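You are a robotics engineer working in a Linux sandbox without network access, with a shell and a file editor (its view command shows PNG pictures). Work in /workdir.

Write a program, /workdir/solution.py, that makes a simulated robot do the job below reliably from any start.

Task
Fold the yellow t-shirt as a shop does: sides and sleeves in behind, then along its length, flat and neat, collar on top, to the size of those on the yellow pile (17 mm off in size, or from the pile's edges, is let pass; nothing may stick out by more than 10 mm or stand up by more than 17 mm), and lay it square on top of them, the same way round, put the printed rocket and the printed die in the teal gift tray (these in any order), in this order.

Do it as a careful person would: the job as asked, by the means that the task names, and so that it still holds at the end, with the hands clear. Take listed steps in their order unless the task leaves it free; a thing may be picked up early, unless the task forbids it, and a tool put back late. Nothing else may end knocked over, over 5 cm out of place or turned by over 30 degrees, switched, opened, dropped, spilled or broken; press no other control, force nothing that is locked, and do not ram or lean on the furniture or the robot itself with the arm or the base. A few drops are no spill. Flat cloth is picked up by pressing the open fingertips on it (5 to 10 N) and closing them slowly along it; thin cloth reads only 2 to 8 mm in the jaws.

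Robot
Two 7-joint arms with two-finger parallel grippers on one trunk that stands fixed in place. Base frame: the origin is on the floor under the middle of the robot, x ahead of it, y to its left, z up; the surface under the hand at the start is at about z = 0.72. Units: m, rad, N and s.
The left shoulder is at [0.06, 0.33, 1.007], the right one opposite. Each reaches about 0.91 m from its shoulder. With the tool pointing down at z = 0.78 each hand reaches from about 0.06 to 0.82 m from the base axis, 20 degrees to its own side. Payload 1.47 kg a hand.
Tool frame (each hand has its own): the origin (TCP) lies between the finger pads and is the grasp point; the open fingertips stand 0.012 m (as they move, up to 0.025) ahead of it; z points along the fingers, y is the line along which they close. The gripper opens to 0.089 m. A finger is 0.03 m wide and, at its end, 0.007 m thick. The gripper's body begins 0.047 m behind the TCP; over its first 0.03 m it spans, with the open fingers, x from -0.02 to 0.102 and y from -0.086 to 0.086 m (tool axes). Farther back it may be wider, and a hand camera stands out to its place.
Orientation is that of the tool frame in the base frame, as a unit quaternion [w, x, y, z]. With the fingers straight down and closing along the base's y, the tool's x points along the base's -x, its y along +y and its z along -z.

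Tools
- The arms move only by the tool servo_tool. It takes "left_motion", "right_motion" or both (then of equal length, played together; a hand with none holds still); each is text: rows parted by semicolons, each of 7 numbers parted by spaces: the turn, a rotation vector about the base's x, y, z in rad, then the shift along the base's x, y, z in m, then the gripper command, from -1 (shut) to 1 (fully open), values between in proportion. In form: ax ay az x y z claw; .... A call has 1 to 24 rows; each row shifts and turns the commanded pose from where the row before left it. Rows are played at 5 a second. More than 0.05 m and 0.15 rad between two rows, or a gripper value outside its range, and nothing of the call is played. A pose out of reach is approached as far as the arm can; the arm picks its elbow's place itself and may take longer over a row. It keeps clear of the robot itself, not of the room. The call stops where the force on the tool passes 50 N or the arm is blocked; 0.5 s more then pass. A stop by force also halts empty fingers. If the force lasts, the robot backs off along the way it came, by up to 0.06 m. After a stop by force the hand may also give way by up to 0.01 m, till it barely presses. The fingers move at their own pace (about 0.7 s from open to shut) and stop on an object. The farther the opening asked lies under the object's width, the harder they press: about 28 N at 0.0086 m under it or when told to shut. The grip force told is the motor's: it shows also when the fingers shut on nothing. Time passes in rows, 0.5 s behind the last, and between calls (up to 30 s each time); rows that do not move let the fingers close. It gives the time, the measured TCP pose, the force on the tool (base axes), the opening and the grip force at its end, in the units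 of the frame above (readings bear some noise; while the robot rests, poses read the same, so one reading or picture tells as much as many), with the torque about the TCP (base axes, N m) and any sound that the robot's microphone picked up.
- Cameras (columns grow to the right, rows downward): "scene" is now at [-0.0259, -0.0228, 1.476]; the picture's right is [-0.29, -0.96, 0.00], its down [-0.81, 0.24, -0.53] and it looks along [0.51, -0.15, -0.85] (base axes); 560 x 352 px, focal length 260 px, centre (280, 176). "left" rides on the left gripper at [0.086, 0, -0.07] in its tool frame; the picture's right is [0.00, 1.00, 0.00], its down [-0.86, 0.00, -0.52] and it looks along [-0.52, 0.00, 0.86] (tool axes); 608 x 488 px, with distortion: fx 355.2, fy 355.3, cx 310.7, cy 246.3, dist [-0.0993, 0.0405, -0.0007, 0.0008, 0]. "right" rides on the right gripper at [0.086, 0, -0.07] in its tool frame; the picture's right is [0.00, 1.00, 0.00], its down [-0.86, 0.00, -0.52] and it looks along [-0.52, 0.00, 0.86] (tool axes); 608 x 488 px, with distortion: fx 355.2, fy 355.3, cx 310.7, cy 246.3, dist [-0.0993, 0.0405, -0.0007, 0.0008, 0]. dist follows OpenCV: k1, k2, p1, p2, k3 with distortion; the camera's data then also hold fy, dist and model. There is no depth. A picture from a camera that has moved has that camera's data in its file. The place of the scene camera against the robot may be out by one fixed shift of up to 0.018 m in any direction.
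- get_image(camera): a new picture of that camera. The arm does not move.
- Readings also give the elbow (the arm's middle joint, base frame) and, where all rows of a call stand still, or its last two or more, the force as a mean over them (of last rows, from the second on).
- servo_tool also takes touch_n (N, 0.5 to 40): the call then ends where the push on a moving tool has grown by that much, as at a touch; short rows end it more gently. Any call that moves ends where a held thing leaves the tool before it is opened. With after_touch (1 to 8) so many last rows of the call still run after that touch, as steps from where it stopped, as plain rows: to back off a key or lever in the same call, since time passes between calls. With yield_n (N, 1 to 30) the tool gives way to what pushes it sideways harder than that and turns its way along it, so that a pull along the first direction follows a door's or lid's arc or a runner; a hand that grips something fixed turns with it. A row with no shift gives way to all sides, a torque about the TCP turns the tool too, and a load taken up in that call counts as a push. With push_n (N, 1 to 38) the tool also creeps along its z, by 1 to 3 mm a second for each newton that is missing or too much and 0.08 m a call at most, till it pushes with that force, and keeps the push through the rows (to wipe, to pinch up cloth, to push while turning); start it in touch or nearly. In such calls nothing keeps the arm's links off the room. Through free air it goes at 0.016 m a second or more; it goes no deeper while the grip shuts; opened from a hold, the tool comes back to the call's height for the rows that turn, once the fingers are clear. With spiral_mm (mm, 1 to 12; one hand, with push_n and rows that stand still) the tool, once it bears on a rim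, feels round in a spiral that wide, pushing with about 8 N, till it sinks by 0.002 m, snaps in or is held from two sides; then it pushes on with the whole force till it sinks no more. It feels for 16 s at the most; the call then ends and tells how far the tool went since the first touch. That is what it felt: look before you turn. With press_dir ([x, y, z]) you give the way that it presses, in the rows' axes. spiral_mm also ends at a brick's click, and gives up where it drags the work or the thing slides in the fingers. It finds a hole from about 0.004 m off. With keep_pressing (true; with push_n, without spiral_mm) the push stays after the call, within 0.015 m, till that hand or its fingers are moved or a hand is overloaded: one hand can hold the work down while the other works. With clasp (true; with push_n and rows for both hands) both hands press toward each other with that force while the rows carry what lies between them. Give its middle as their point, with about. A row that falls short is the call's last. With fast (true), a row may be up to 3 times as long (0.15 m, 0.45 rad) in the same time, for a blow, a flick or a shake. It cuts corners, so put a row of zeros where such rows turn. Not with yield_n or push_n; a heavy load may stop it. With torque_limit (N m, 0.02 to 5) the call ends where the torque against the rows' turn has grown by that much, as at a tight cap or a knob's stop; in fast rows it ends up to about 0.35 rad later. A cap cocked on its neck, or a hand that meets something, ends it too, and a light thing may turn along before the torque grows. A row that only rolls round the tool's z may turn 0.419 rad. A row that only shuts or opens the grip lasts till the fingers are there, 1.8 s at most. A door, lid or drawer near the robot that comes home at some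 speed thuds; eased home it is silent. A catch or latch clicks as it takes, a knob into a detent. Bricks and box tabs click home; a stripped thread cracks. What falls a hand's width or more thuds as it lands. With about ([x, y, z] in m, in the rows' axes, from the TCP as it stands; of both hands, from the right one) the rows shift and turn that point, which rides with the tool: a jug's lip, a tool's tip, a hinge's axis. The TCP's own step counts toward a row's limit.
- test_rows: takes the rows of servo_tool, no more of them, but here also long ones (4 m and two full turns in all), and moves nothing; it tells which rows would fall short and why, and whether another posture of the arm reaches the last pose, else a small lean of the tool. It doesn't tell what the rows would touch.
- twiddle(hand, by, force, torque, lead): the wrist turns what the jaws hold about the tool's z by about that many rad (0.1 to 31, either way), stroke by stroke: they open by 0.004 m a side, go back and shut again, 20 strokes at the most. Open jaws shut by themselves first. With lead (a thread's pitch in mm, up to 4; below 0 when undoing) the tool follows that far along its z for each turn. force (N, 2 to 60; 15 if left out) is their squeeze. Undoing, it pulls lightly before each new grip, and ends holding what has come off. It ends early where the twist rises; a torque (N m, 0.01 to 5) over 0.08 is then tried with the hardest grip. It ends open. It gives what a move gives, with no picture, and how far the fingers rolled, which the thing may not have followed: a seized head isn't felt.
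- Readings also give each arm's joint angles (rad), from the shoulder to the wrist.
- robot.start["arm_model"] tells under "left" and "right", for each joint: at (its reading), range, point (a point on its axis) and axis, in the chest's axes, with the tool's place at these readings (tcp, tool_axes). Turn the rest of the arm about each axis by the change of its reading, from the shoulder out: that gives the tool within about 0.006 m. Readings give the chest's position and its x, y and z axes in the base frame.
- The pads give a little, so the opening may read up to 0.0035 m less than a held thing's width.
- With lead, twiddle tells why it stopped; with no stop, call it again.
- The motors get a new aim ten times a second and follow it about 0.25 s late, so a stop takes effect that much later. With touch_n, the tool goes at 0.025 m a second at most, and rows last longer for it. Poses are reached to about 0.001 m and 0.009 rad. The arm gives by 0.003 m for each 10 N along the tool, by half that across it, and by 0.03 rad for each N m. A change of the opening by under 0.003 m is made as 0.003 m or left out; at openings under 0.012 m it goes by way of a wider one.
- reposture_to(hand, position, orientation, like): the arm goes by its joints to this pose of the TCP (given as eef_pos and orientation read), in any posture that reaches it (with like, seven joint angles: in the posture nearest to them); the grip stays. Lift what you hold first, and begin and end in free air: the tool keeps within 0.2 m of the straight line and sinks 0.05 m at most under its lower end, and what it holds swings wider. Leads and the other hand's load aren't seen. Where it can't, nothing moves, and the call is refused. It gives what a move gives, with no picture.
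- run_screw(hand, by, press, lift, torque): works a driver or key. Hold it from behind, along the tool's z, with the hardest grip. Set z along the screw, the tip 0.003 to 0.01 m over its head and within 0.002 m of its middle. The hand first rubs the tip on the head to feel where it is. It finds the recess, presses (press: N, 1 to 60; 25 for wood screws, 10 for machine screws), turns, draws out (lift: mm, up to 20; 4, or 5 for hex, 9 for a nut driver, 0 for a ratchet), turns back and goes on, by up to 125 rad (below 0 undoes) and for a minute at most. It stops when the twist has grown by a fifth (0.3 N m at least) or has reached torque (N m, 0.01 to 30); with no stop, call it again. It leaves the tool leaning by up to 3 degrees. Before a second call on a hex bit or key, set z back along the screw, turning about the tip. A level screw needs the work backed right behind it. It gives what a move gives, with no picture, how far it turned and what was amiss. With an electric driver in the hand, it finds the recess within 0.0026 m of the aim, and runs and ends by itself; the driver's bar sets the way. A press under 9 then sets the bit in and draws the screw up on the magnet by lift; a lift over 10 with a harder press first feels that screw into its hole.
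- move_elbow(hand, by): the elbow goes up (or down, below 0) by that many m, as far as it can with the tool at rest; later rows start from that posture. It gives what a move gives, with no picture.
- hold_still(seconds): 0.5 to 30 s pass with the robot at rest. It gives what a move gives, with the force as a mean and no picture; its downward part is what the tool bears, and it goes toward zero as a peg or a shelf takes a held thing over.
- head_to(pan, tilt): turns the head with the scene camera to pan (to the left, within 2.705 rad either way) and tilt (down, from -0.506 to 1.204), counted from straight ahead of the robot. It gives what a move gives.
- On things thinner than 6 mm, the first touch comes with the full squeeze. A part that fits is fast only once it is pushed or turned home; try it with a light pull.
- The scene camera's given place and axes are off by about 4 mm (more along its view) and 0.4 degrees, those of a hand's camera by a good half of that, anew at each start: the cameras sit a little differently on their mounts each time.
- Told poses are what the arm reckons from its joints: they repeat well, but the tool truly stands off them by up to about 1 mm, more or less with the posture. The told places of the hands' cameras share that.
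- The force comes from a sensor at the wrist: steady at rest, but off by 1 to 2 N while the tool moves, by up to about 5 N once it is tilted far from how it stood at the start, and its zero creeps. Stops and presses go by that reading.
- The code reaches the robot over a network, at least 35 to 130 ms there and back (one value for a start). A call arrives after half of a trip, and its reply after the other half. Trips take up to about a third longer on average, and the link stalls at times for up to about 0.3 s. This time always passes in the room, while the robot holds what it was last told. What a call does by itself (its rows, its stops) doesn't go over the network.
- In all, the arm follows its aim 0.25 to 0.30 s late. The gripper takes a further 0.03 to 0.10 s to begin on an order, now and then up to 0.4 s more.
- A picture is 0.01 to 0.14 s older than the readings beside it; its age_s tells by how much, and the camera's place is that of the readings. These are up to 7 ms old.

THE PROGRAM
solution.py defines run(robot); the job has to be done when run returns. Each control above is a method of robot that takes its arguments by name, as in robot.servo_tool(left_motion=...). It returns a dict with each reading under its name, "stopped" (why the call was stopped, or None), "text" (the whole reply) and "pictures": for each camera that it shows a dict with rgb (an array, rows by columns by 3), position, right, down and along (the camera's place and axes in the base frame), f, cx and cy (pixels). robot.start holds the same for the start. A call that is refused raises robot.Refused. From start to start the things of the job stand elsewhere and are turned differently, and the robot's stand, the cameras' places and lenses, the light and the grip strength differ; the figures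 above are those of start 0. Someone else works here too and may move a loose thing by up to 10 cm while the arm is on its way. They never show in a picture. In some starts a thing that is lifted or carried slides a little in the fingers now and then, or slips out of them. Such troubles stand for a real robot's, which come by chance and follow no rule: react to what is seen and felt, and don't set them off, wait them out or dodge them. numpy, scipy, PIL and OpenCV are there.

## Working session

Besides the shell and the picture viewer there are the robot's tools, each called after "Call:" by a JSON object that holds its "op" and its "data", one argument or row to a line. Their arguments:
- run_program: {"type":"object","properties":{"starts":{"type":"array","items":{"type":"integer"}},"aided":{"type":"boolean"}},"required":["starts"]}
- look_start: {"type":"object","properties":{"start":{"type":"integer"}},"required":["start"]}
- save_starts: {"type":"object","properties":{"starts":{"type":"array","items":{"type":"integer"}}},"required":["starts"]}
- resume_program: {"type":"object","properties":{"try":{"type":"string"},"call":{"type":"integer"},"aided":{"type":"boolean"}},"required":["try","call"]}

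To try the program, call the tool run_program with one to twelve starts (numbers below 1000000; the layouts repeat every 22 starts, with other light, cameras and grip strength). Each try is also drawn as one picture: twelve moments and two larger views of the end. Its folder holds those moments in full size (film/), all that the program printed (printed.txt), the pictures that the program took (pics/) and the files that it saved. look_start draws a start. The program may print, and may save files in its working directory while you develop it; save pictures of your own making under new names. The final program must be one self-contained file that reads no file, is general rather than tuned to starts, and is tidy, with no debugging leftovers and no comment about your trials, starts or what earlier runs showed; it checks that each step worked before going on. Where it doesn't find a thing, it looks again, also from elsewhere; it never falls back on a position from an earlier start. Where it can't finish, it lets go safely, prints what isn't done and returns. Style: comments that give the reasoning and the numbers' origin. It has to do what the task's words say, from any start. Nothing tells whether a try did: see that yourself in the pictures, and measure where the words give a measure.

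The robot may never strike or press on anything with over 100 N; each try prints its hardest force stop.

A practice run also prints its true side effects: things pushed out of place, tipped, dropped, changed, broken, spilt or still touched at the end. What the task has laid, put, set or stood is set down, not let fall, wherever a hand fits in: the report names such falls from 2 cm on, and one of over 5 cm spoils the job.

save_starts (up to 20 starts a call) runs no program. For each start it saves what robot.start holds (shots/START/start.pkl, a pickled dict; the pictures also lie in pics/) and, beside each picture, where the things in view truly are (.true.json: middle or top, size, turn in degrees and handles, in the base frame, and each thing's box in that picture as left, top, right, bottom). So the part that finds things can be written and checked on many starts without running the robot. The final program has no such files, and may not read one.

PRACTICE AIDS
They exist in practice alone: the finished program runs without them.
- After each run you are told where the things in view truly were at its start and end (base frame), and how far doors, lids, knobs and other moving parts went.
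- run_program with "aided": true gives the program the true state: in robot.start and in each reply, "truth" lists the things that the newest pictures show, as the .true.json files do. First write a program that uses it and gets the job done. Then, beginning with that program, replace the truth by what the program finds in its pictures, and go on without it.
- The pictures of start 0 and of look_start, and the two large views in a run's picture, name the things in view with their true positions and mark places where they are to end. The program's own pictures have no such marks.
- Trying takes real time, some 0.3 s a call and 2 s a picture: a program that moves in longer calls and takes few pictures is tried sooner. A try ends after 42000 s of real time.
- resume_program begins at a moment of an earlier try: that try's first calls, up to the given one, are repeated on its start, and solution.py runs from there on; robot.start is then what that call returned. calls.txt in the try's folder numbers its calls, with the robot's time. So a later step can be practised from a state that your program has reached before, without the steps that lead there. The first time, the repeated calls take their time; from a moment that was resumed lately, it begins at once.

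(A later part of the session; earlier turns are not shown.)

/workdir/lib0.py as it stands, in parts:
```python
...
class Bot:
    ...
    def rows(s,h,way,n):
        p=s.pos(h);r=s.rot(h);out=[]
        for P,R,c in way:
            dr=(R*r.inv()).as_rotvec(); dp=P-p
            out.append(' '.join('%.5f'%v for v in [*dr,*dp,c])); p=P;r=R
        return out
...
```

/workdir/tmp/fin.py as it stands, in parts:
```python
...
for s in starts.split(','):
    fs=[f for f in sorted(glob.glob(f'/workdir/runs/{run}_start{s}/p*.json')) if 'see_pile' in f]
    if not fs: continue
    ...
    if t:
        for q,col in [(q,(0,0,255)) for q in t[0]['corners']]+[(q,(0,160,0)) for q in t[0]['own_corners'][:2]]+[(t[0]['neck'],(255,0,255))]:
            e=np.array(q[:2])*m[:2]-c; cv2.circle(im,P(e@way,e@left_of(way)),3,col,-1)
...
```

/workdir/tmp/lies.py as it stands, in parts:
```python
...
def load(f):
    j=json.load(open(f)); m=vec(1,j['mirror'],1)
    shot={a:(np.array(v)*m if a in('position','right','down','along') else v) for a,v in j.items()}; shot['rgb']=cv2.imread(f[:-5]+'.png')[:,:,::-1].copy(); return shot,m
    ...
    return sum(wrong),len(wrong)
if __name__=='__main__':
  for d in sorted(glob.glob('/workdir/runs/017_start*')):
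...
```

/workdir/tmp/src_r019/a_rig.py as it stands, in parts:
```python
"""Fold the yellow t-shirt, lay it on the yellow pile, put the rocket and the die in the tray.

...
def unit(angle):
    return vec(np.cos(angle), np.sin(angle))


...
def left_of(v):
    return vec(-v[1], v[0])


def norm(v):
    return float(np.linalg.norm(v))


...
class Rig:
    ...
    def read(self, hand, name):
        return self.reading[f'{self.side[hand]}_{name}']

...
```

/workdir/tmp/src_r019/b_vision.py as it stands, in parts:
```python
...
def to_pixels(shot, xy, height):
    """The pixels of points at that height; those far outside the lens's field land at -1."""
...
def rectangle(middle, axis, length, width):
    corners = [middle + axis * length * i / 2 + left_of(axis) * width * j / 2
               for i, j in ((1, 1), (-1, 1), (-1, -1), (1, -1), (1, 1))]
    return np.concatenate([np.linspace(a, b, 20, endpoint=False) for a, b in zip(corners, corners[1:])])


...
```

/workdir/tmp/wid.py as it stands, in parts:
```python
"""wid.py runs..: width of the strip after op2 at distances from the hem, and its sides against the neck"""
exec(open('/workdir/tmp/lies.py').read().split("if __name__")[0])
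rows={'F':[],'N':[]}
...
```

```bash
cd /workdir; cat > tmp/stg.py <<'E'
"""stg.py out run starts keys: top views (top pile shirt's frame) of the pictures whose names hold the keys; prints the truth"""
exec(open('/workdir/tmp/lies.py').read().split("if __name__")[0])
out,run,starts,keys=sys.argv[1:5]; px=int(sys.argv[5]) if len(sys.argv)>5 else 320; half=.16; rows=[]
for s in starts.split(','):
    fs=sorted(glob.glob(f'/workdir/runs/{run}_start{s}/p*.json')); row=[]; last=None
    k0=next((i for i,f in enumerate(fs) if 'stage_a' in f),None)
    if k0 is None: continue
    for key in keys.split(','):
        f=next((f for f in fs[k0:] if key in f),None)
        if f is None: row.append(np.zeros((px,px,3),np.uint8)); continue
        shot,m=load(f); T=shot['truth'] or []; p=[t for t in T if t['name'].startswith('folded')]
        if p: last=max(p,key=lambda t:t['centre'][2])
        if last is None:
            for g in fs[:k0][::-1]:
                p=[t for t in load(g)[0]['truth'] if t['name'].startswith('folded')]
                if p: last=max(p,key=lambda t:t['centre'][2]); break
        p=last; c=np.array(p['centre'][:2])*m[:2]; way=unit(np.radians(p['yaw']+90))*m[:2]
        u=np.linspace(half,-half,px); g=c+u[:,None,None]*way+u[None,:,None]*left_of(way)
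        im=cv2.remap(shot['rgb'][:,:,::-1].copy(),to_pixels(shot,g,.058),None,cv2.INTER_CUBIC); im=np.clip(im*(170/np.percentile(im,85)),0,255).astype(np.uint8)
        P=lambda a,b:(int((half-b)/2/half*px),int((half-a)/2/half*px))
        cv2.rectangle(im,P(.1145,.0945),P(-.1145,-.0945),(255,0,0),1)
        t=[t for t in T if t['name']=='yellow t-shirt']; txt=''
        if t:
            t=t[0]; R=np.stack([way,left_of(way)],1); L=lambda q:(np.array(q)[...,:2]*m[:2]-c)@R*1e3
            C=L(t['corners']); a=np.sort(C[:,0]); b=np.sort(C[:,1]); n=L(t['neck']); txt='top %.0f'%(1e3*(t['top_z']-.762))
            print(s,'%-9s'%key,'along %4.0f..%3.0f across %4.0f..%3.0f (%3.0f) neck %3.0f %3.0f z%3.0f'%(a[:2].mean(),a[2:].mean(),b[:2].mean(),b[2:].mean(),b[2:].mean()-b[:2].mean(),*n,1e3*(t['neck'][2]-.762)),txt,'hem',L(t['own_corners'][:2]).round().ravel(),'sleeves',L(t['own_corners'][2:]).round().ravel())
        cv2.putText(im,f"{s} {key} {txt}",(3,15),0,.5,(0,0,255),1); row.append(im)
    rows.append(np.hstack(row))
cv2.imwrite(out,np.vstack(rows))
E
cat src/a_rig.py src/b_vision.py src/c_steps.py > tmp/final.py
python3 tmp/stg.py tmp/sF.png 020 198,199,205,206,209,213 stage_a,stage_b,stage_c,see_pile 300;  python3 tmp/stg.py tmp/sN.png 020 201,202,207,208,214,218 stage_a,stage_b,stage_c,see_pile 300
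```

```text
198 stage_a   along -108.. 97 across  -80.. 94 (173) neck 102  17 z  1 top 35 hem [ 80.  32.  80. -18.] sleeves [ 37.  53.  19. -56.]
198 stage_b   along  -79..115 across  -78.. 93 (171) neck 121  -0 z-13 top 48 hem [ 95.  26.  84. -23.] sleeves [ 57.  52.  26. -51.]
198 stage_c   along  -88..120 across  -79.. 93 (171) neck 119  -7 z-15 top 34 hem [ 94.  24.  84. -24.] sleeves [ 55.  51.  27. -54.]
198 see_pile  along  -90..120 across  -77.. 92 (170) neck 119  -7 z-15 top 26 hem [ 94.  24.  84. -24.] sleeves [ 56.  52.  27. -54.]
199 stage_a   along -116.. 85 across  -72.. 98 (170) neck  93  12 z  1 top 33 hem [71. 40. 67. -9.] sleeves [ 20.  68.  19. -49.]
199 stage_b   along -115.. 89 across  -75.. 99 (174) neck  93  13 z  1 top 32 hem [71. 42. 68. -9.] sleeves [ 20.  70.  20. -47.]
199 stage_c   along -114.. 90 across  -81.. 96 (177) neck  94   7 z  1 top 33 hem [ 70.  44.  67. -16.] sleeves [ 20.  71.  21. -49.]
199 see_pile  along -112.. 89 across  -84.. 96 (180) neck  94   6 z  1 top 31 hem [ 70.  44.  68. -17.] sleeves [ 20.  71.  22. -50.]
205 stage_a   along -103.. 92 across  -88.. 90 (178) neck 101  15 z  1 top 38 hem [ 90.  42.  72. -39.] sleeves [ 39.  36.   9. -67.]
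205 stage_b   along  -90..108 across  -89.. 88 (177) neck 120   7 z -3 top 49 hem [ 93.  41.  74. -39.] sleeves [ 44.  33.  16. -65.]
205 stage_c   along  -91..110 across  -92.. 86 (178) neck 119   5 z -2 top 41 hem [ 93.  41.  72. -41.] sleeves [ 43.  34.  20. -71.]
205 see_pile  along  -93..109 across  -94.. 85 (179) neck 119   5 z -2 top 32 hem [ 92.  40.  72. -41.] sleeves [ 43.  34.  20. -71.]
206 stage_a   along -105.. 95 across  -81.. 90 (171) neck 100  21 z  9 top 33 hem [ 72.  46.  74. -10.] sleeves [ 26.  63.  34. -44.]
206 stage_b   along  -94..110 across  -82.. 94 (176) neck 118   8 z  4 top 33 hem [ 76.  46.  78. -13.] sleeves [ 36.  66.  42. -44.]
206 stage_c   along  -95..111 across  -85.. 96 (181) neck 120   8 z  1 top 31 hem [ 77.  47.  78. -13.] sleeves [ 36.  66.  42. -46.]
206 see_pile  along  -99..111 across  -84.. 96 (180) neck 120   8 z  1 top 24 hem [ 77.  47.  78. -13.] sleeves [ 36.  66.  43. -45.]
209 stage_a   along -109.. 84 across  -88.. 90 (178) neck  96   7 z  2 top 37 hem [ 82.  40.  77. -26.] sleeves [ 24.  56.  24. -49.]
209 stage_b   along  -97..115 across  -71.. 93 (163) neck 112   0 z  5 top 36 hem [ 89.  40.  79. -25.] sleeves [ 32.  58.  35. -48.]
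209 stage_c   along  -97..115 across  -83.. 85 (169) neck 117  -9 z  0 top 32 hem [ 88.  39.  81. -32.] sleeves [ 32.  56.  35. -54.]
209 see_pile  along  -99..115 across  -84.. 84 (168) neck 116 -10 z -1 top 28 hem [ 88.  39.  81. -32.] sleeves [ 32.  56.  36. -54.]
213 stage_a   along -107.. 82 across  -86..100 (186) neck 102  14 z 10 top 39 hem [ 89.  43.  83. -24.] sleeves [ 30.  61.  20. -46.]
213 stage_b   along -107.. 96 across  -82.. 99 (181) neck 102  14 z  5 top 28 hem [ 90.  42.  83. -24.] sleeves [ 30.  61.  21. -47.]
213 stage_c   along -106.. 97 across  -83.. 95 (178) neck 103   4 z  1 top 33 hem [ 88.  39.  83. -27.] sleeves [ 30.  60.  22. -49.]
213 see_pile  along -108.. 97 across  -83.. 95 (178) neck 103   4 z  1 top 27 hem [ 90.  40.  83. -27.] sleeves [ 30.  60.  22. -49.]
201 stage_a   along  -94..129 across  -86.. 88 (174) neck 118   6 z-24 top 28 hem [ 78. -31.  80.  14.] sleeves [ 52. -36.  63.  58.]
201 stage_b   along  -88..130 across  -85.. 88 (173) neck 115   3 z-28 top 31 hem [ 78. -31.  81.  14.] sleeves [ 53. -35.  65.  58.]
201 stage_c   along  -90..128 across  -87.. 86 (173) neck 117  -4 z-29 top 30 hem [ 78. -32.  83.  13.] sleeves [ 53. -36.  64.  56.]
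201 see_pile  along  -93..128 across  -88.. 85 (172) neck 117  -4 z-29 top 26 hem [ 78. -32.  83.  13.] sleeves [ 53. -36.  64.  56.]
202 stage_a   along -110.. 92 across  -91.. 82 (173) neck 102  -4 z  1 top 41 hem [ 72. -30.  78.  19.] sleeves [ 14. -31.  26.  47.]
202 stage_b   along -109..101 across  -89.. 84 (173) neck 107  -3 z  1 top 29 hem [ 76. -28.  78.  19.] sleeves [ 15. -30.  27.  48.]
202 stage_c   along -105..101 across  -86.. 90 (177) neck 107   4 z  1 top 43 hem [ 76. -28.  78.  19.] sleeves [ 14. -31.  28.  49.]
202 see_pile  along -109.. 99 across  -89.. 90 (179) neck 107   4 z  1 top 31 hem [ 76. -28.  78.  19.] sleeves [ 15. -30.  27.  49.]
207 stage_a   along -109.. 86 across  -95.. 82 (177) neck  93  -5 z  1 top 48 hem [ 84. -38.  79.  20.] sleeves [ 43. -25. -31.  -9.]
207 stage_b   along -108.. 97 across  -94.. 86 (180) neck  98  -6 z  1 top 37 hem [ 84. -35.  79.  20.] sleeves [ 43. -25. -30.  -8.]
207 stage_c   along -109.. 97 across  -99.. 82 (180) neck 101 -14 z  1 top 34 hem [ 83. -39.  78.  20.] sleeves [ 46. -25. -30. -13.]
207 see_pile  along -111.. 95 across -101.. 83 (183) neck 101 -15 z  1 top 33 hem [ 84. -39.  79.  20.] sleeves [ 48. -25. -30. -12.]
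208 stage_a   along -114.. 88 across  -83.. 86 (169) neck  96  14 z  1 top 36 hem [ 69. -33.  66.   3.] sleeves [12. 78. 22. 53.]
208 stage_b   along -113.. 94 across  -81.. 86 (167) neck  99  10 z  1 top 33 hem [ 69. -33.  65.   3.] sleeves [12. 77. 21. 53.]
208 stage_c   along  -98.. 73 across  -91..109 (200) neck 103  65 z  1 top 39 hem [ 71. -27.  70.  40.] sleeves [  3. 106.  16.  98.]
208 see_pile  along -103.. 71 across  -88..111 (199) neck 103  65 z  1 top 30 hem [ 71. -27.  70.  39.] sleeves [  2. 105.  14.  96.]
214 stage_a   along -105.. 88 across  -86.. 82 (168) neck  92  -3 z  1 top 43 hem [ 81. -23.  80.  21.] sleeves [40. 35. 27. 53.]
214 stage_b   along -104.. 98 across  -87.. 79 (165) neck  94  -3 z  1 top 37 hem [ 83. -20.  81.  21.] sleeves [40. 35. 28. 52.]
214 stage_c   along  -99.. 91 across  -82..106 (188) neck 103  46 z  1 top 37 hem [ 82. -12.  81.  59.] sleeves [41. 75. 27. 92.]
214 see_pile  along -102.. 91 across  -81..106 (188) neck 102  48 z  1 top 31 hem [ 82. -12.  81.  59.] sleeves [41. 75. 25. 92.]
218 stage_a   along -106..102 across  -98.. 73 (171) neck 110 -23 z  1 top 40 hem [ 68. -44.  72.  18.] sleeves [  3.  98.  31. -53.]
218 stage_b   along  -98..114 across -101.. 71 (171) neck 113 -23 z  1 top 34 hem [ 72. -42.  73.  18.] sleeves [  4.  98.  35. -53.]
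218 stage_c   along  -95..106 across  -91..103 (194) neck 118  28 z -5 top 45 hem [ 72. -50.  75.  62.] sleeves [-10. 105.  33. -72.]
218 see_pile  along  -99..104 across  -93..101 (194) neck 117  27 z -4 top 38 hem [ 72. -50.  75.  62.] sleeves [-11. 107.  36. -69.]
```

View /workdir/tmp/sF.png

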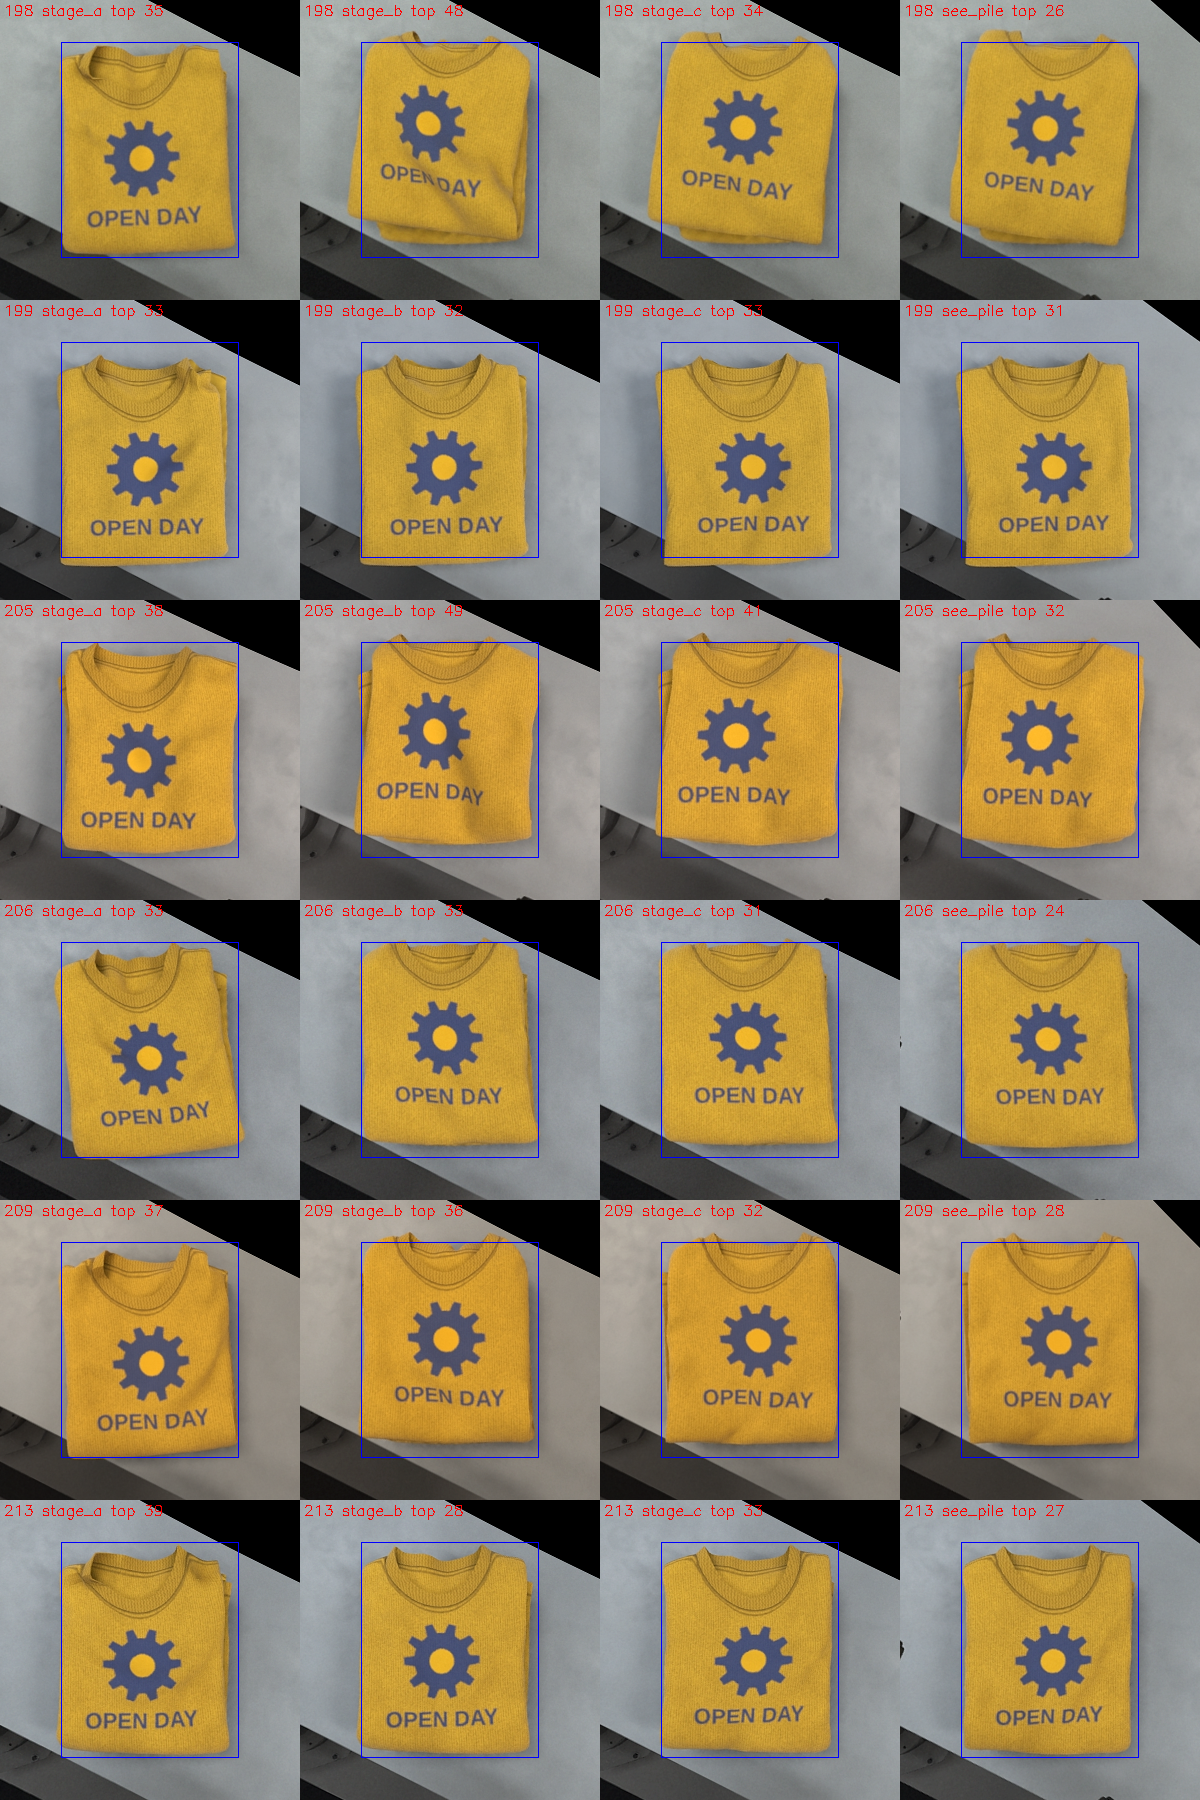

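View /workdir/tmp/sN.png

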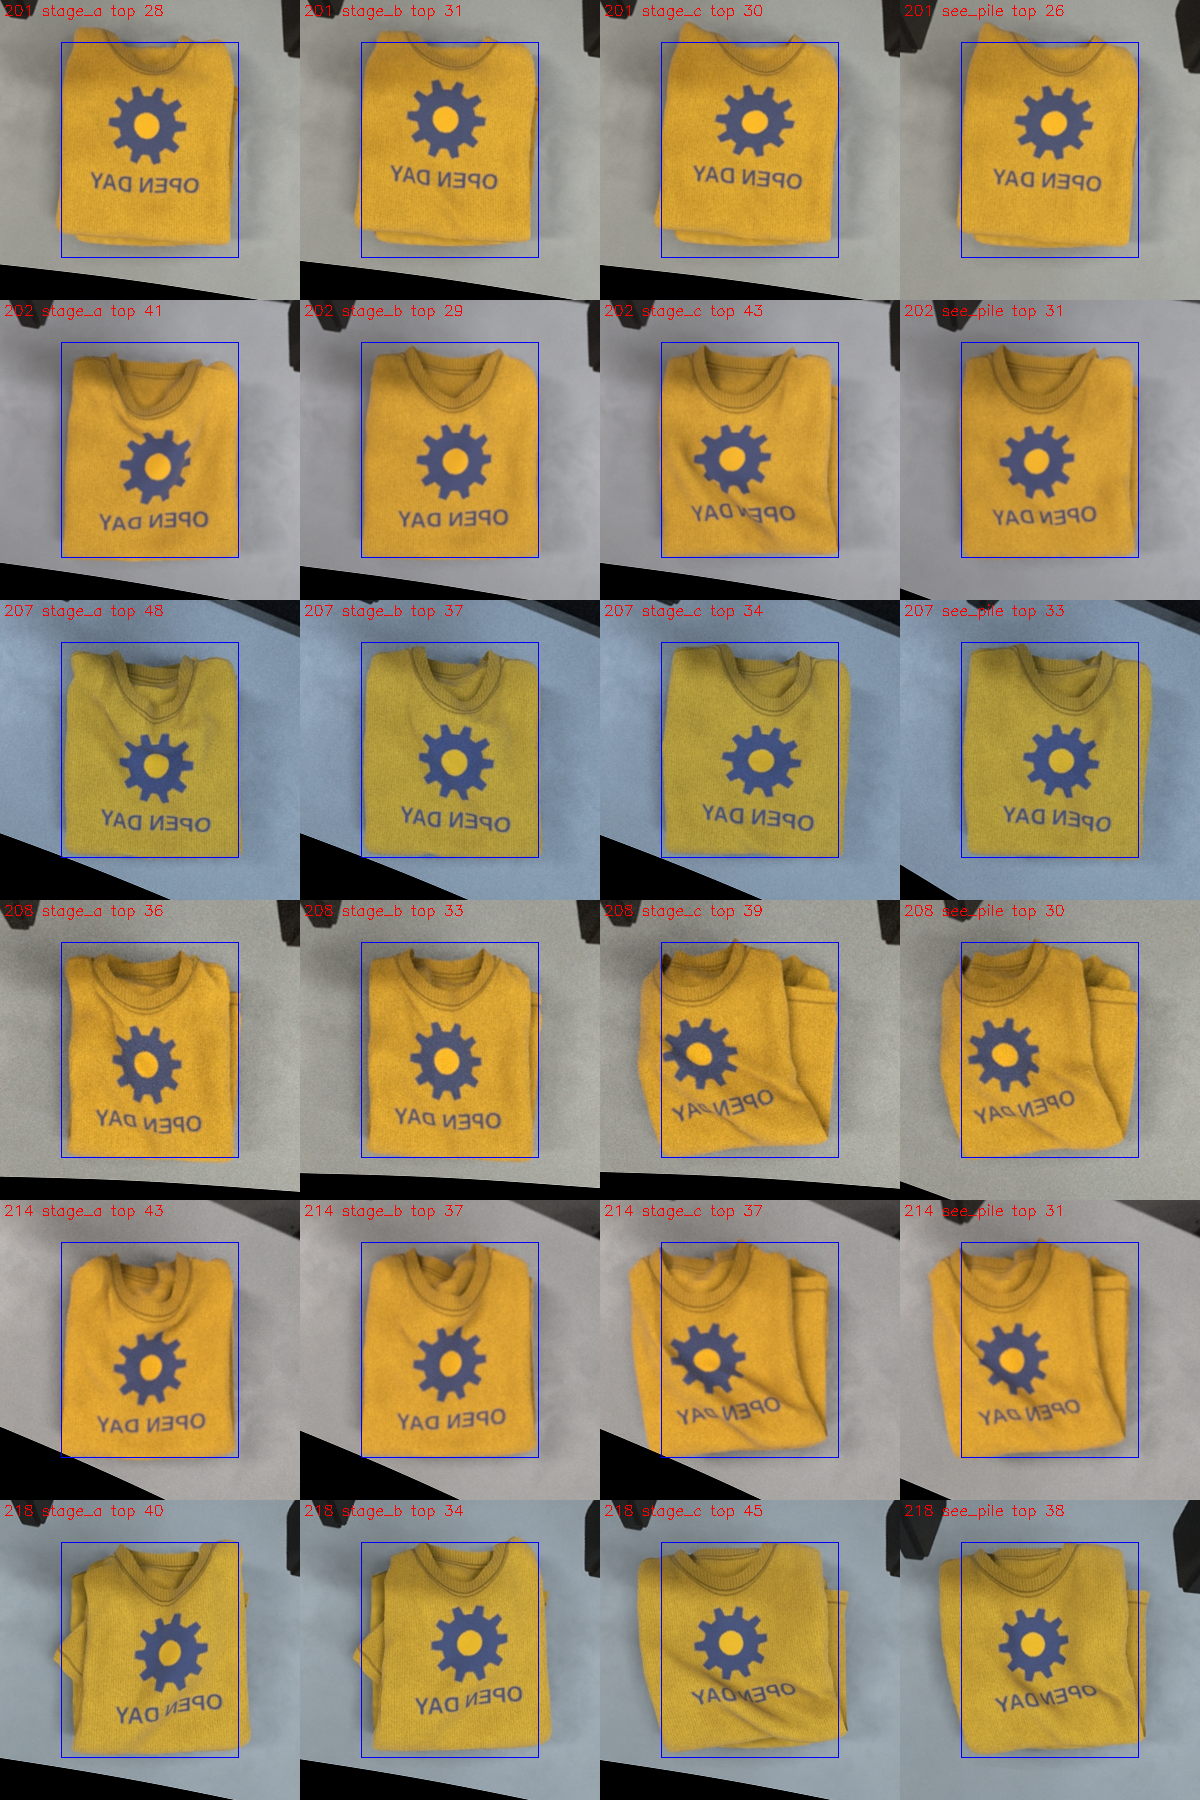

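```bash
cd /workdir; cat > tmp/slv.py <<'E'
"""slv.py runs: sleeve tips (truth) through the steps, in the shirt's own frame (from the neck toward the centre)"""
import sys,glob,json,numpy as np
for run in sys.argv[1:]:
  for d in sorted(glob.glob(f'/workdir/runs/{run}_start*')):
    s=int(d.split('start')[-1])
    if s%22 not in (2,3,4,6,9,10,16,17,20): continue
    fs=sorted(glob.glob(d+'/p*.json')); out=[]
    for key,i in (('fold_in_length',0),('fold_in_length',1),('see_folded',0),('see_folded',2)):
        g=[f for f in fs if key in f]
        if len(g)<=i: continue
        j=json.load(open(g[i])); t=[t for t in j['truth'] or [] if t['name']=='yellow t-shirt']
        if not t: continue
        t=t[0]; m=np.array([1,j['mirror']]); oc=np.array(t['own_corners']); n=np.array(t['neck'][:2])*m
        if key=='fold_in_length':
            if i==0: w=oc[:2,:2].mean(0)*m-n; w/=np.linalg.norm(w); C=np.array(t['corners'])[:,:2]*m; mid=C.mean(0); R=np.stack([w,[-w[1],w[0]]],1); n0=n
            q=(oc[2:,:2]*m-(n0 if i==0 else oc[:2,:2].mean(0)*m))@R*1e3; q[:,1]=(oc[2:,:2]*m-mid)@R[:,1]*1e3
        else:
            C=np.array(t['corners'])[:,:2]*m; k=np.argsort(np.linalg.norm(C-n,axis=1)); w=C[k[2:]].mean(0)-C[k[:2]].mean(0); w/=np.linalg.norm(w); R2=np.stack([w,[w[1],-w[0]]],1)
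            q=(oc[2:,:2]*m-n)@R2*1e3; q[:,1]=(oc[2:,:2]*m-C.mean(0))@R2[:,1]*1e3
        out.append('2:(%4.0f %4.0f z%3.0f) 1:(%4.0f %4.0f z%3.0f)'%(*q[0],1e3*(oc[2,2]-.72),*q[1],1e3*(oc[3,2]-.72)))
    print(run,'%3d'%s,' | '.join(out))
E
python3 tmp/slv.py 017 018 019 020
for s in 201 202 207 208 214 218; do echo "== $s"; grep -A2 -E "fold_in_length.(carry|take_corners.pinch n=2)" runs/020_start$s/log.txt | grep -v "^--" | cut -c1-100 | tail -16; ls runs/020_start$s/film | tr '\n' ' '; done
```

```text
017   2 2:(  83  -57 z 18) 1:(  83   61 z  6) | 2:( -63  -31 z 33) 1:(-102   57 z 57)
017  20 2:(  94  -43 z 26) 1:(  83   54 z 18) | 2:( -72  -49 z 39) 1:( -82   60 z 57)
017  28 2:(  93  -46 z 23) 1:(  84   61 z  6) | 2:( -50   44 z 20) 1:( -87   59 z 61)
017  38 2:(  99  -34 z 19) 1:(  77   66 z  6) | 2:( -54   48 z 20) 1:( -90   65 z 67)
017   4 2:(  87  -56 z 17) 1:(  83   57 z  6) | 2:( -28    0 z 27) 1:( -93   54 z 64)
017  47 2:(  83  -64 z 18) 1:(  83   57 z  6) | 2:( -71   59 z 16) 1:(-101   56 z 55)
017  54 2:(  82  -52 z 25) 1:(  89   57 z  6) | 2:( -79  -50 z 50) 1:(-109   59 z 46)
018 105 2:(  86  -53 z 19) 1:(  90   54 z  6) | 2:( -32   43 z 18) 1:( -79   50 z 56) | 2:(  67   69 z  9) 1:(  86   60 z 22) | 2:(  66   67 z  9) 1:(  85   59 z 21)
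018 114 2:(  82  -47 z 21) 1:(  86   56 z 10) | 2:( -21   -4 z 24) 1:( -74   29 z 31) | 2:(  50   25 z  9) 1:(  87   40 z 23) | 2:(  47   21 z 11) 1:(  86   39 z 24)
018  75 2:(  86  -49 z 23) 1:(  84   51 z 11) | 2:( -28   -2 z 26) 1:( -77   33 z 32) | 2:(  41   17 z  6) 1:(  81   47 z 15) | 2:(  38   15 z  8) 1:(  79   45 z 14)
019 134 2:(  94  -37 z 21) 1:(  81   65 z  5) | 2:( -52   10 z 22) 1:( -86   63 z 62) | 2:(  70  -24 z  8) 1:(  76   55 z 15) | 2:(  68  -25 z  8) 1:(  76   57 z 14)
019 141 2:(  85  -48 z 21) 1:(  88   59 z  5) | 2:( -52  -26 z 37) 1:(-101   44 z 24) | 2:(  68  -22 z  7) 1:( 120   49 z 14) | 2:(  69  -26 z  8) 1:( 123   47 z 13)
019 160 2:(  90  -55 z 20) 1:(  82   56 z  5) | 2:(-130  102 z  6) 1:(-111   53 z 51) | 2:( 120  108 z  3) 1:(  77   53 z 21) | 2:( 118  104 z  1) 1:(  78   50 z 20)
019 193 2:(  87  -50 z 17) 1:(  84   53 z  5) | 2:( -39    3 z 22) 1:( -84   23 z 17) | 2:(  85  -12 z  5) 1:( 111   14 z 12) | 2:(  82  -15 z  5) 1:( 110   12 z 12)
020 201 2:(  87  -57 z 23) 1:(  79   55 z  5) | 2:( -45  -16 z 31) 1:( -83   60 z 61) | 2:(  69  -40 z  9) 1:(  76   56 z 16) | 2:(  67  -41 z  8) 1:(  75   56 z 15)
020 202 2:(  83  -54 z 17) 1:(  82   56 z  6) | 2:( -51  -20 z 25) 1:( -82   58 z 51) | 2:(  81  -32 z  7) 1:(  85   50 z 13) | 2:(  78  -25 z  8) 1:(  88   58 z 13)
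020 207 2:(  81  -47 z 20) 1:(  85   44 z 16) | 2:( -44  -12 z 30) 1:(-109    3 z 17) | 2:(  64  -18 z  6) 1:( 133   -7 z 10) | 2:(  58  -13 z  5) 1:( 128   -5 z 10)
020 208 2:(  81  -55 z 24) 1:(  83   61 z  5) | 2:( -58   90 z 20) 1:( -76   64 z 64) | 2:(  90   87 z 13) 1:(  79   65 z 21) | 2:(  91   86 z 13) 1:(  81   63 z 23)
020 214 2:(  92  -43 z 17) 1:(  83   65 z  5) | 2:( -51   49 z 22) 1:( -95   59 z 54) | 2:(  62   37 z  8) 1:(  76   50 z 20) | 2:(  62   42 z  9) 1:(  79   55 z 19)
020 218 2:(  89  -47 z 22) 1:(  81   63 z  5) | 2:( -55  112 z 14) 1:( -45  -32 z 20) | 2:(  92  116 z  1) 1:(  73  -35 z  8) | 2:(  93  111 z  1) 1:(  69  -40 z  8)
== 201
      i [ 0.443 -0.013  0.027  3.33   0.023 -0.098] F=[0.2, 0.2, 0.2] o=0.0048 q=1.2 0.5 -0.5 2.1 0.
 97.8 2634 fold_in_length.take_corners n=2
102.4 2807 fold_in_length.take_corners.pinch n=2
      o [ 0.295 -0.013  0.003  0.187  0.012 -0.103] F=[0.0, 0.0, -0.4] o=0.057 q=1.6 0.3 -0.6 2.4 0.
103.6 2883 fold_in_length.take_corners.pinch n=3
107.4 3083 fold_in_length.take_corners.pinch n=2
      o [ 0.299 -0.041  0.026  0.185  0.017 -0.101] F=[-0.2, -0.3, -0.4] o=0.0033 q=1.6 0.2 -0.7 2.5
109.6 3176 fold_in_length.carry n=8
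      i [ 0.42   0.125  0.17   3.324 -0.15  -0.026] F=[0.1, -0.1, -0.4] o=0.0048 q=1.1 -0.0 -0.6 2.2
      o [0.271 0.097 0.17  0.183 0.141 0.019] F=[0.2, 0.3, -0.4] o=0.0033 q=1.7 0.0 -0.6 2.2 -0.1 0.
112.5 3291 fold_in_length.carry n=7
      i [ 0.456 -0.068  0.101  3.374 -0.1   -0.022] F=[0.0, -0.1, 0.0] o=0.0048 q=1.1 0.5 -0.5 1.7 0
      o [ 0.309 -0.103  0.099  0.231  0.09   0.008] F=[-0.1, 0.0, -0.6] o=0.0033 q=1.5 -0.4 -0.8 2.7
114.8 3418 fold_in_length.carry n=5
      i [ 0.477 -0.143  0.026  3.379 -0.13   0.247] F=[0.0, -0.3, 0.0] o=0.0048 q=1.1 1.1 -0.4 0.9 0
      o [ 0.33  -0.179  0.026  0.239 -0.03   0.269] F=[-0.4, -0.2, -0.4] o=0.0033 q=1.7 -0.4 -1.5 2.
00_0s.png 01_21s.png 02_47s.png 03_66s.png 04_86s.png 05_113s.png 06_138s.png 07_178s.png 08_217s.png 09_258s.png 10_323s.png 11_365s.png == 202
      i [ 0.412 -0.101  0.026  3.413  0.028 -0.101] F=[0.1, 0.4, 0.1] o=0.0048 q=0.6 0.5 0.2 2.0 -0.
100.7 2532 fold_in_length.take_corners n=2
104.7 2712 fold_in_length.take_corners.pinch n=2
      o [ 0.266 -0.112  0.003  0.269  0.025 -0.097] F=[0.2, 0.1, 0.5] o=0.0568 q=0.6 0.0 0.2 2.8 -0.
105.9 2766 fold_in_length.take_corners.pinch n=3
109.1 2959 fold_in_length.take_corners.pinch n=2
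      o [ 0.273 -0.139  0.027  0.263  0.023 -0.096] F=[0.2, 0.0, 0.4] o=0.0045 q=0.6 -0.1 0.2 2.9 -0
111.4 3081 fold_in_length.carry n=8
      i [ 0.379  0.035  0.168  3.409 -0.146 -0.026] F=[0.0, 0.1, -0.2] o=0.0048 q=0.4 0.0 0.3 2.2 0.
      o [ 0.232 -0.004  0.17   0.272  0.135  0.033] F=[0.3, -0.2, -0.3] o=0.0045 q=0.8 -0.4 0.3 2.6 
113.5 3167 fold_in_length.carry n=7
      i [ 0.43  -0.154  0.099  3.467 -0.097 -0.024] F=[-0.1, -0.8, -0.5] o=0.0048 q=0.6 0.7 0.3 1.5 
      o [ 0.286 -0.202  0.1    0.327 -0.016 -0.027] F=[0.5, -0.1, 0.0] o=0.0045 q=0.6 -0.5 -0.1 2.9 
115.9 3281 fold_in_length.carry n=5
      i [ 0.45  -0.226  0.025  3.47  -0.054  0.093] F=[-0.2, -0.4, 0.4] o=0.0048 q=0.9 1.1 0.2 0.9 -
      o [ 0.306 -0.273  0.026  0.334 -0.149  0.278] F=[0.5, -0.3, 0.0] o=0.0045 q=1.2 -0.6 -1.5 2.9 
00_0s.png 01_28s.png 02_47s.png 03_70s.png 04_94s.png 05_124s.png 06_152s.png 07_192s.png 08_239s.png 09_295s.png 10_347s.png 11_411s.png == 207
      i [ 0.415 -0.116  0.026  3.395  0.024 -0.096] F=[0.4, 0.1, -0.2] o=0.0048 q=0.7 0.6 0.2 1.9 -0
 97.6 2290 fold_in_length.take_corners n=2
101.4 2471 fold_in_length.take_corners.pinch n=2
      o [ 0.264 -0.128  0.004  0.243  0.024 -0.094] F=[0.0, -0.4, 0.0] o=0.054 q=1.3 -0.0 -0.5 2.8 -
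102.6 2534 fold_in_length.take_corners.pinch n=3
105.8 2689 fold_in_length.take_corners.pinch n=2
      o [ 0.27  -0.155  0.027  0.245  0.024 -0.096] F=[-0.1, 0.1, -0.3] o=0.0036 q=1.2 -0.2 -0.6 2.9
108.3 2803 fold_in_length.carry n=8
      i [ 0.384  0.02   0.17   3.391 -0.153 -0.033] F=[0.4, 0.4, -0.2] o=0.0048 q=0.4 0.1 0.3 2.1 0.
      o [ 0.233 -0.019  0.171  0.245  0.141  0.034] F=[0.3, 0.0, -0.5] o=0.0036 q=1.4 -0.4 -0.2 2.6 
110.5 2955 fold_in_length.carry n=7
      i [ 0.432 -0.172  0.099  3.415 -0.105 -0.018] F=[0.0, -0.3, -0.6] o=0.0048 q=0.7 0.7 0.3 1.4 -
      o [ 0.282 -0.216  0.101  0.271 -0.047 -0.055] F=[0.0, 0.0, -0.2] o=0.0036 q=1.1 -0.6 -0.7 2.9 
113.6 3103 fold_in_length.carry n=5
      i [ 0.457 -0.253  0.025  3.421  0.001  0.004] F=[0.0, -0.2, 1.1] o=0.0048 q=0.9 1.1 0.2 0.9 -0
      o [ 0.307 -0.297  0.027  0.272 -0.143  0.289] F=[0.0, 0.3, 0.1] o=0.0036 q=1.2 -0.7 -1.5 2.9 -
00_0s.png 01_26s.png 02_52s.png 03_78s.png 04_105s.png 05_132s.png 06_157s.png 07_200s.png 08_252s.png 09_314s.png 10_392s.png 11_460s.png == 208
      i [ 0.411 -0.089  0.026  3.364  0.023 -0.1  ] F=[0.1, 0.0, -0.1] o=0.0059 q=0.8 0.5 0.1 2.0 0.
 97.7 2423 fold_in_length.take_corners n=2
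101.2 2604 fold_in_length.take_corners.pinch n=2
      o [ 0.266 -0.094  0.003  0.225  0.021 -0.096] F=[-0.3, 0.0, 0.1] o=0.0576 q=1.3 0.1 -0.5 2.8 -
102.4 2661 fold_in_length.take_corners.pinch n=3
105.3 2798 fold_in_length.take_corners.pinch n=2
      o [ 0.271 -0.121  0.027  0.227  0.021 -0.092] F=[0.2, 0.0, 0.0] o=0.0049 q=1.3 -0.1 -0.5 2.8 -
107.5 2925 fold_in_length.carry n=8
      i [ 0.382  0.048  0.169  3.365 -0.152 -0.027] F=[-0.3, -0.1, -0.5] o=0.0059 q=0.6 0.0 0.1 2.2 
      o [0.237 0.015 0.171 0.227 0.135 0.017] F=[0.2, -0.2, 0.3] o=0.0049 q=1.4 -0.3 -0.2 2.5 -0.2 0
110.2 3081 fold_in_length.carry n=7
      i [ 0.427 -0.141  0.101  3.427 -0.1   -0.024] F=[-0.1, -0.3, 0.2] o=0.0059 q=0.8 0.6 0.2 1.6 0
      o [ 0.283 -0.185  0.101  0.297  0.003 -0.036] F=[0.0, -0.1, 0.1] o=0.0049 q=1.1 -0.6 -0.6 2.9 
112.3 3177 fold_in_length.carry n=5
      i [ 0.455 -0.218  0.026  3.429 -0.052  0.106] F=[-0.5, -0.4, 0.5] o=0.0059 q=0.9 1.1 0.1 0.9 -
      o [ 0.312 -0.262  0.027  0.303 -0.136  0.268] F=[0.0, -0.1, 0.1] o=0.0049 q=1.3 -0.5 -1.4 2.9 
00_0s.png 01_24s.png 02_42s.png 03_68s.png 04_94s.png 05_121s.png 06_145s.png 07_181s.png 08_231s.png 09_288s.png 10_340s.png 11_399s.png == 214
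      i [ 0.44  -0.006  0.025  3.314  0.019 -0.101] F=[-0.3, -0.5, -0.2] o=0.0043 q=1.2 0.5 -0.5 2.2
 93.6 2294 fold_in_length.take_corners n=2
 99.6 2571 fold_in_length.take_corners.pinch n=2
      o [ 0.294 -0.004  0.003  0.178  0.025 -0.096] F=[0.1, -0.1, 0.1] o=0.0585 q=0.6 0.3 0.4 2.4 -0
100.8 2628 fold_in_length.take_corners.pinch n=3
104.6 2800 fold_in_length.take_corners.pinch n=2
      o [ 0.3   -0.031  0.026  0.182  0.023 -0.092] F=[-0.2, -0.2, -0.1] o=0.0039 q=0.5 0.2 0.4 2.5 
107.6 2970 fold_in_length.carry n=8
      i [ 0.42   0.131  0.17   3.31  -0.149 -0.021] F=[-0.3, -0.5, -0.2] o=0.0043 q=1.1 -0.0 -0.6 2.
      o [0.272 0.106 0.169 0.175 0.14  0.024] F=[0.0, -0.3, -0.4] o=0.0039 q=0.6 0.1 0.6 2.2 -0.2 0.
110.4 3111 fold_in_length.carry n=7
      i [ 0.454 -0.063  0.101  3.336 -0.099 -0.016] F=[-0.5, -0.8, 0.3] o=0.0043 q=1.2 0.5 -0.5 1.8 
      o [ 0.307 -0.092  0.1    0.201  0.089  0.017] F=[0.1, -0.4, -0.2] o=0.0039 q=0.5 -0.3 0.3 2.7 
112.8 3223 fold_in_length.carry n=5
      i [ 0.464 -0.146  0.027  3.336 -0.142  0.26 ] F=[-0.2, 0.1, 0.3] o=0.0043 q=1.1 1.1 -0.4 0.9 0
      o [ 0.318 -0.174  0.026  0.206 -0.066  0.251] F=[-0.2, -0.6, 0.1] o=0.0039 q=1.5 -0.3 -1.2 2.9
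00_0s.png 01_21s.png 02_44s.png 03_64s.png 04_88s.png 05_108s.png 06_138s.png 07_163s.png 08_208s.png 09_248s.png 10_308s.png 11_357s.png == 218
      i [ 0.444 -0.007  0.025  3.322  0.017 -0.101] F=[-0.3, 0.2, -0.1] o=0.0059 q=0.7 0.4 -0.0 2.2 
 95.8 2471 fold_in_length.take_corners n=2
 99.5 2643 fold_in_length.take_corners.pinch n=2
      o [ 0.296 -0.005  0.003  0.178  0.019 -0.097] F=[-0.1, -0.2, 0.6] o=0.0605 q=0.6 0.3 0.4 2.4 -
100.8 2698 fold_in_length.take_corners.pinch n=3
103.9 2846 fold_in_length.take_corners.pinch n=2
      o [ 0.3   -0.035  0.026  0.178  0.021 -0.097] F=[-0.3, -0.2, 0.3] o=0.0035 q=0.5 0.2 0.4 2.5 -
106.4 3006 fold_in_length.carry n=8
      i [ 0.422  0.131  0.17   3.32  -0.155 -0.018] F=[-0.4, 0.3, -0.2] o=0.0059 q=0.5 -0.0 -0.1 2.2
      o [0.273 0.104 0.17  0.177 0.141 0.021] F=[-0.1, -0.2, 0.0] o=0.0035 q=0.6 0.1 0.6 2.2 -0.2 0.
108.6 3103 fold_in_length.carry n=7
      i [ 0.457 -0.065  0.1    3.346 -0.109 -0.013] F=[-0.5, 0.1, 0.2] o=0.0059 q=0.7 0.5 0.1 1.7 0.
      o [ 0.308 -0.097  0.1    0.203  0.094  0.01 ] F=[0.3, -0.5, -0.2] o=0.0035 q=0.5 -0.3 0.3 2.7 
111.0 3208 fold_in_length.carry n=5
      i [ 0.475 -0.144  0.027  3.348 -0.127  0.251] F=[-0.4, -0.4, 0.9] o=0.0059 q=0.9 1.1 0.0 0.9 -
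      o [ 0.325 -0.174  0.026  0.208 -0.049  0.255] F=[-0.4, -0.2, -0.3] o=0.0035 q=1.6 -0.3 -1.3 2.
00_0s.png 01_21s.png 02_47s.png 03_67s.png 04_90s.png 05_119s.png 06_143s.png 07_183s.png 08_216s.png 09_256s.png 10_318s.png 11_366s.png 
```

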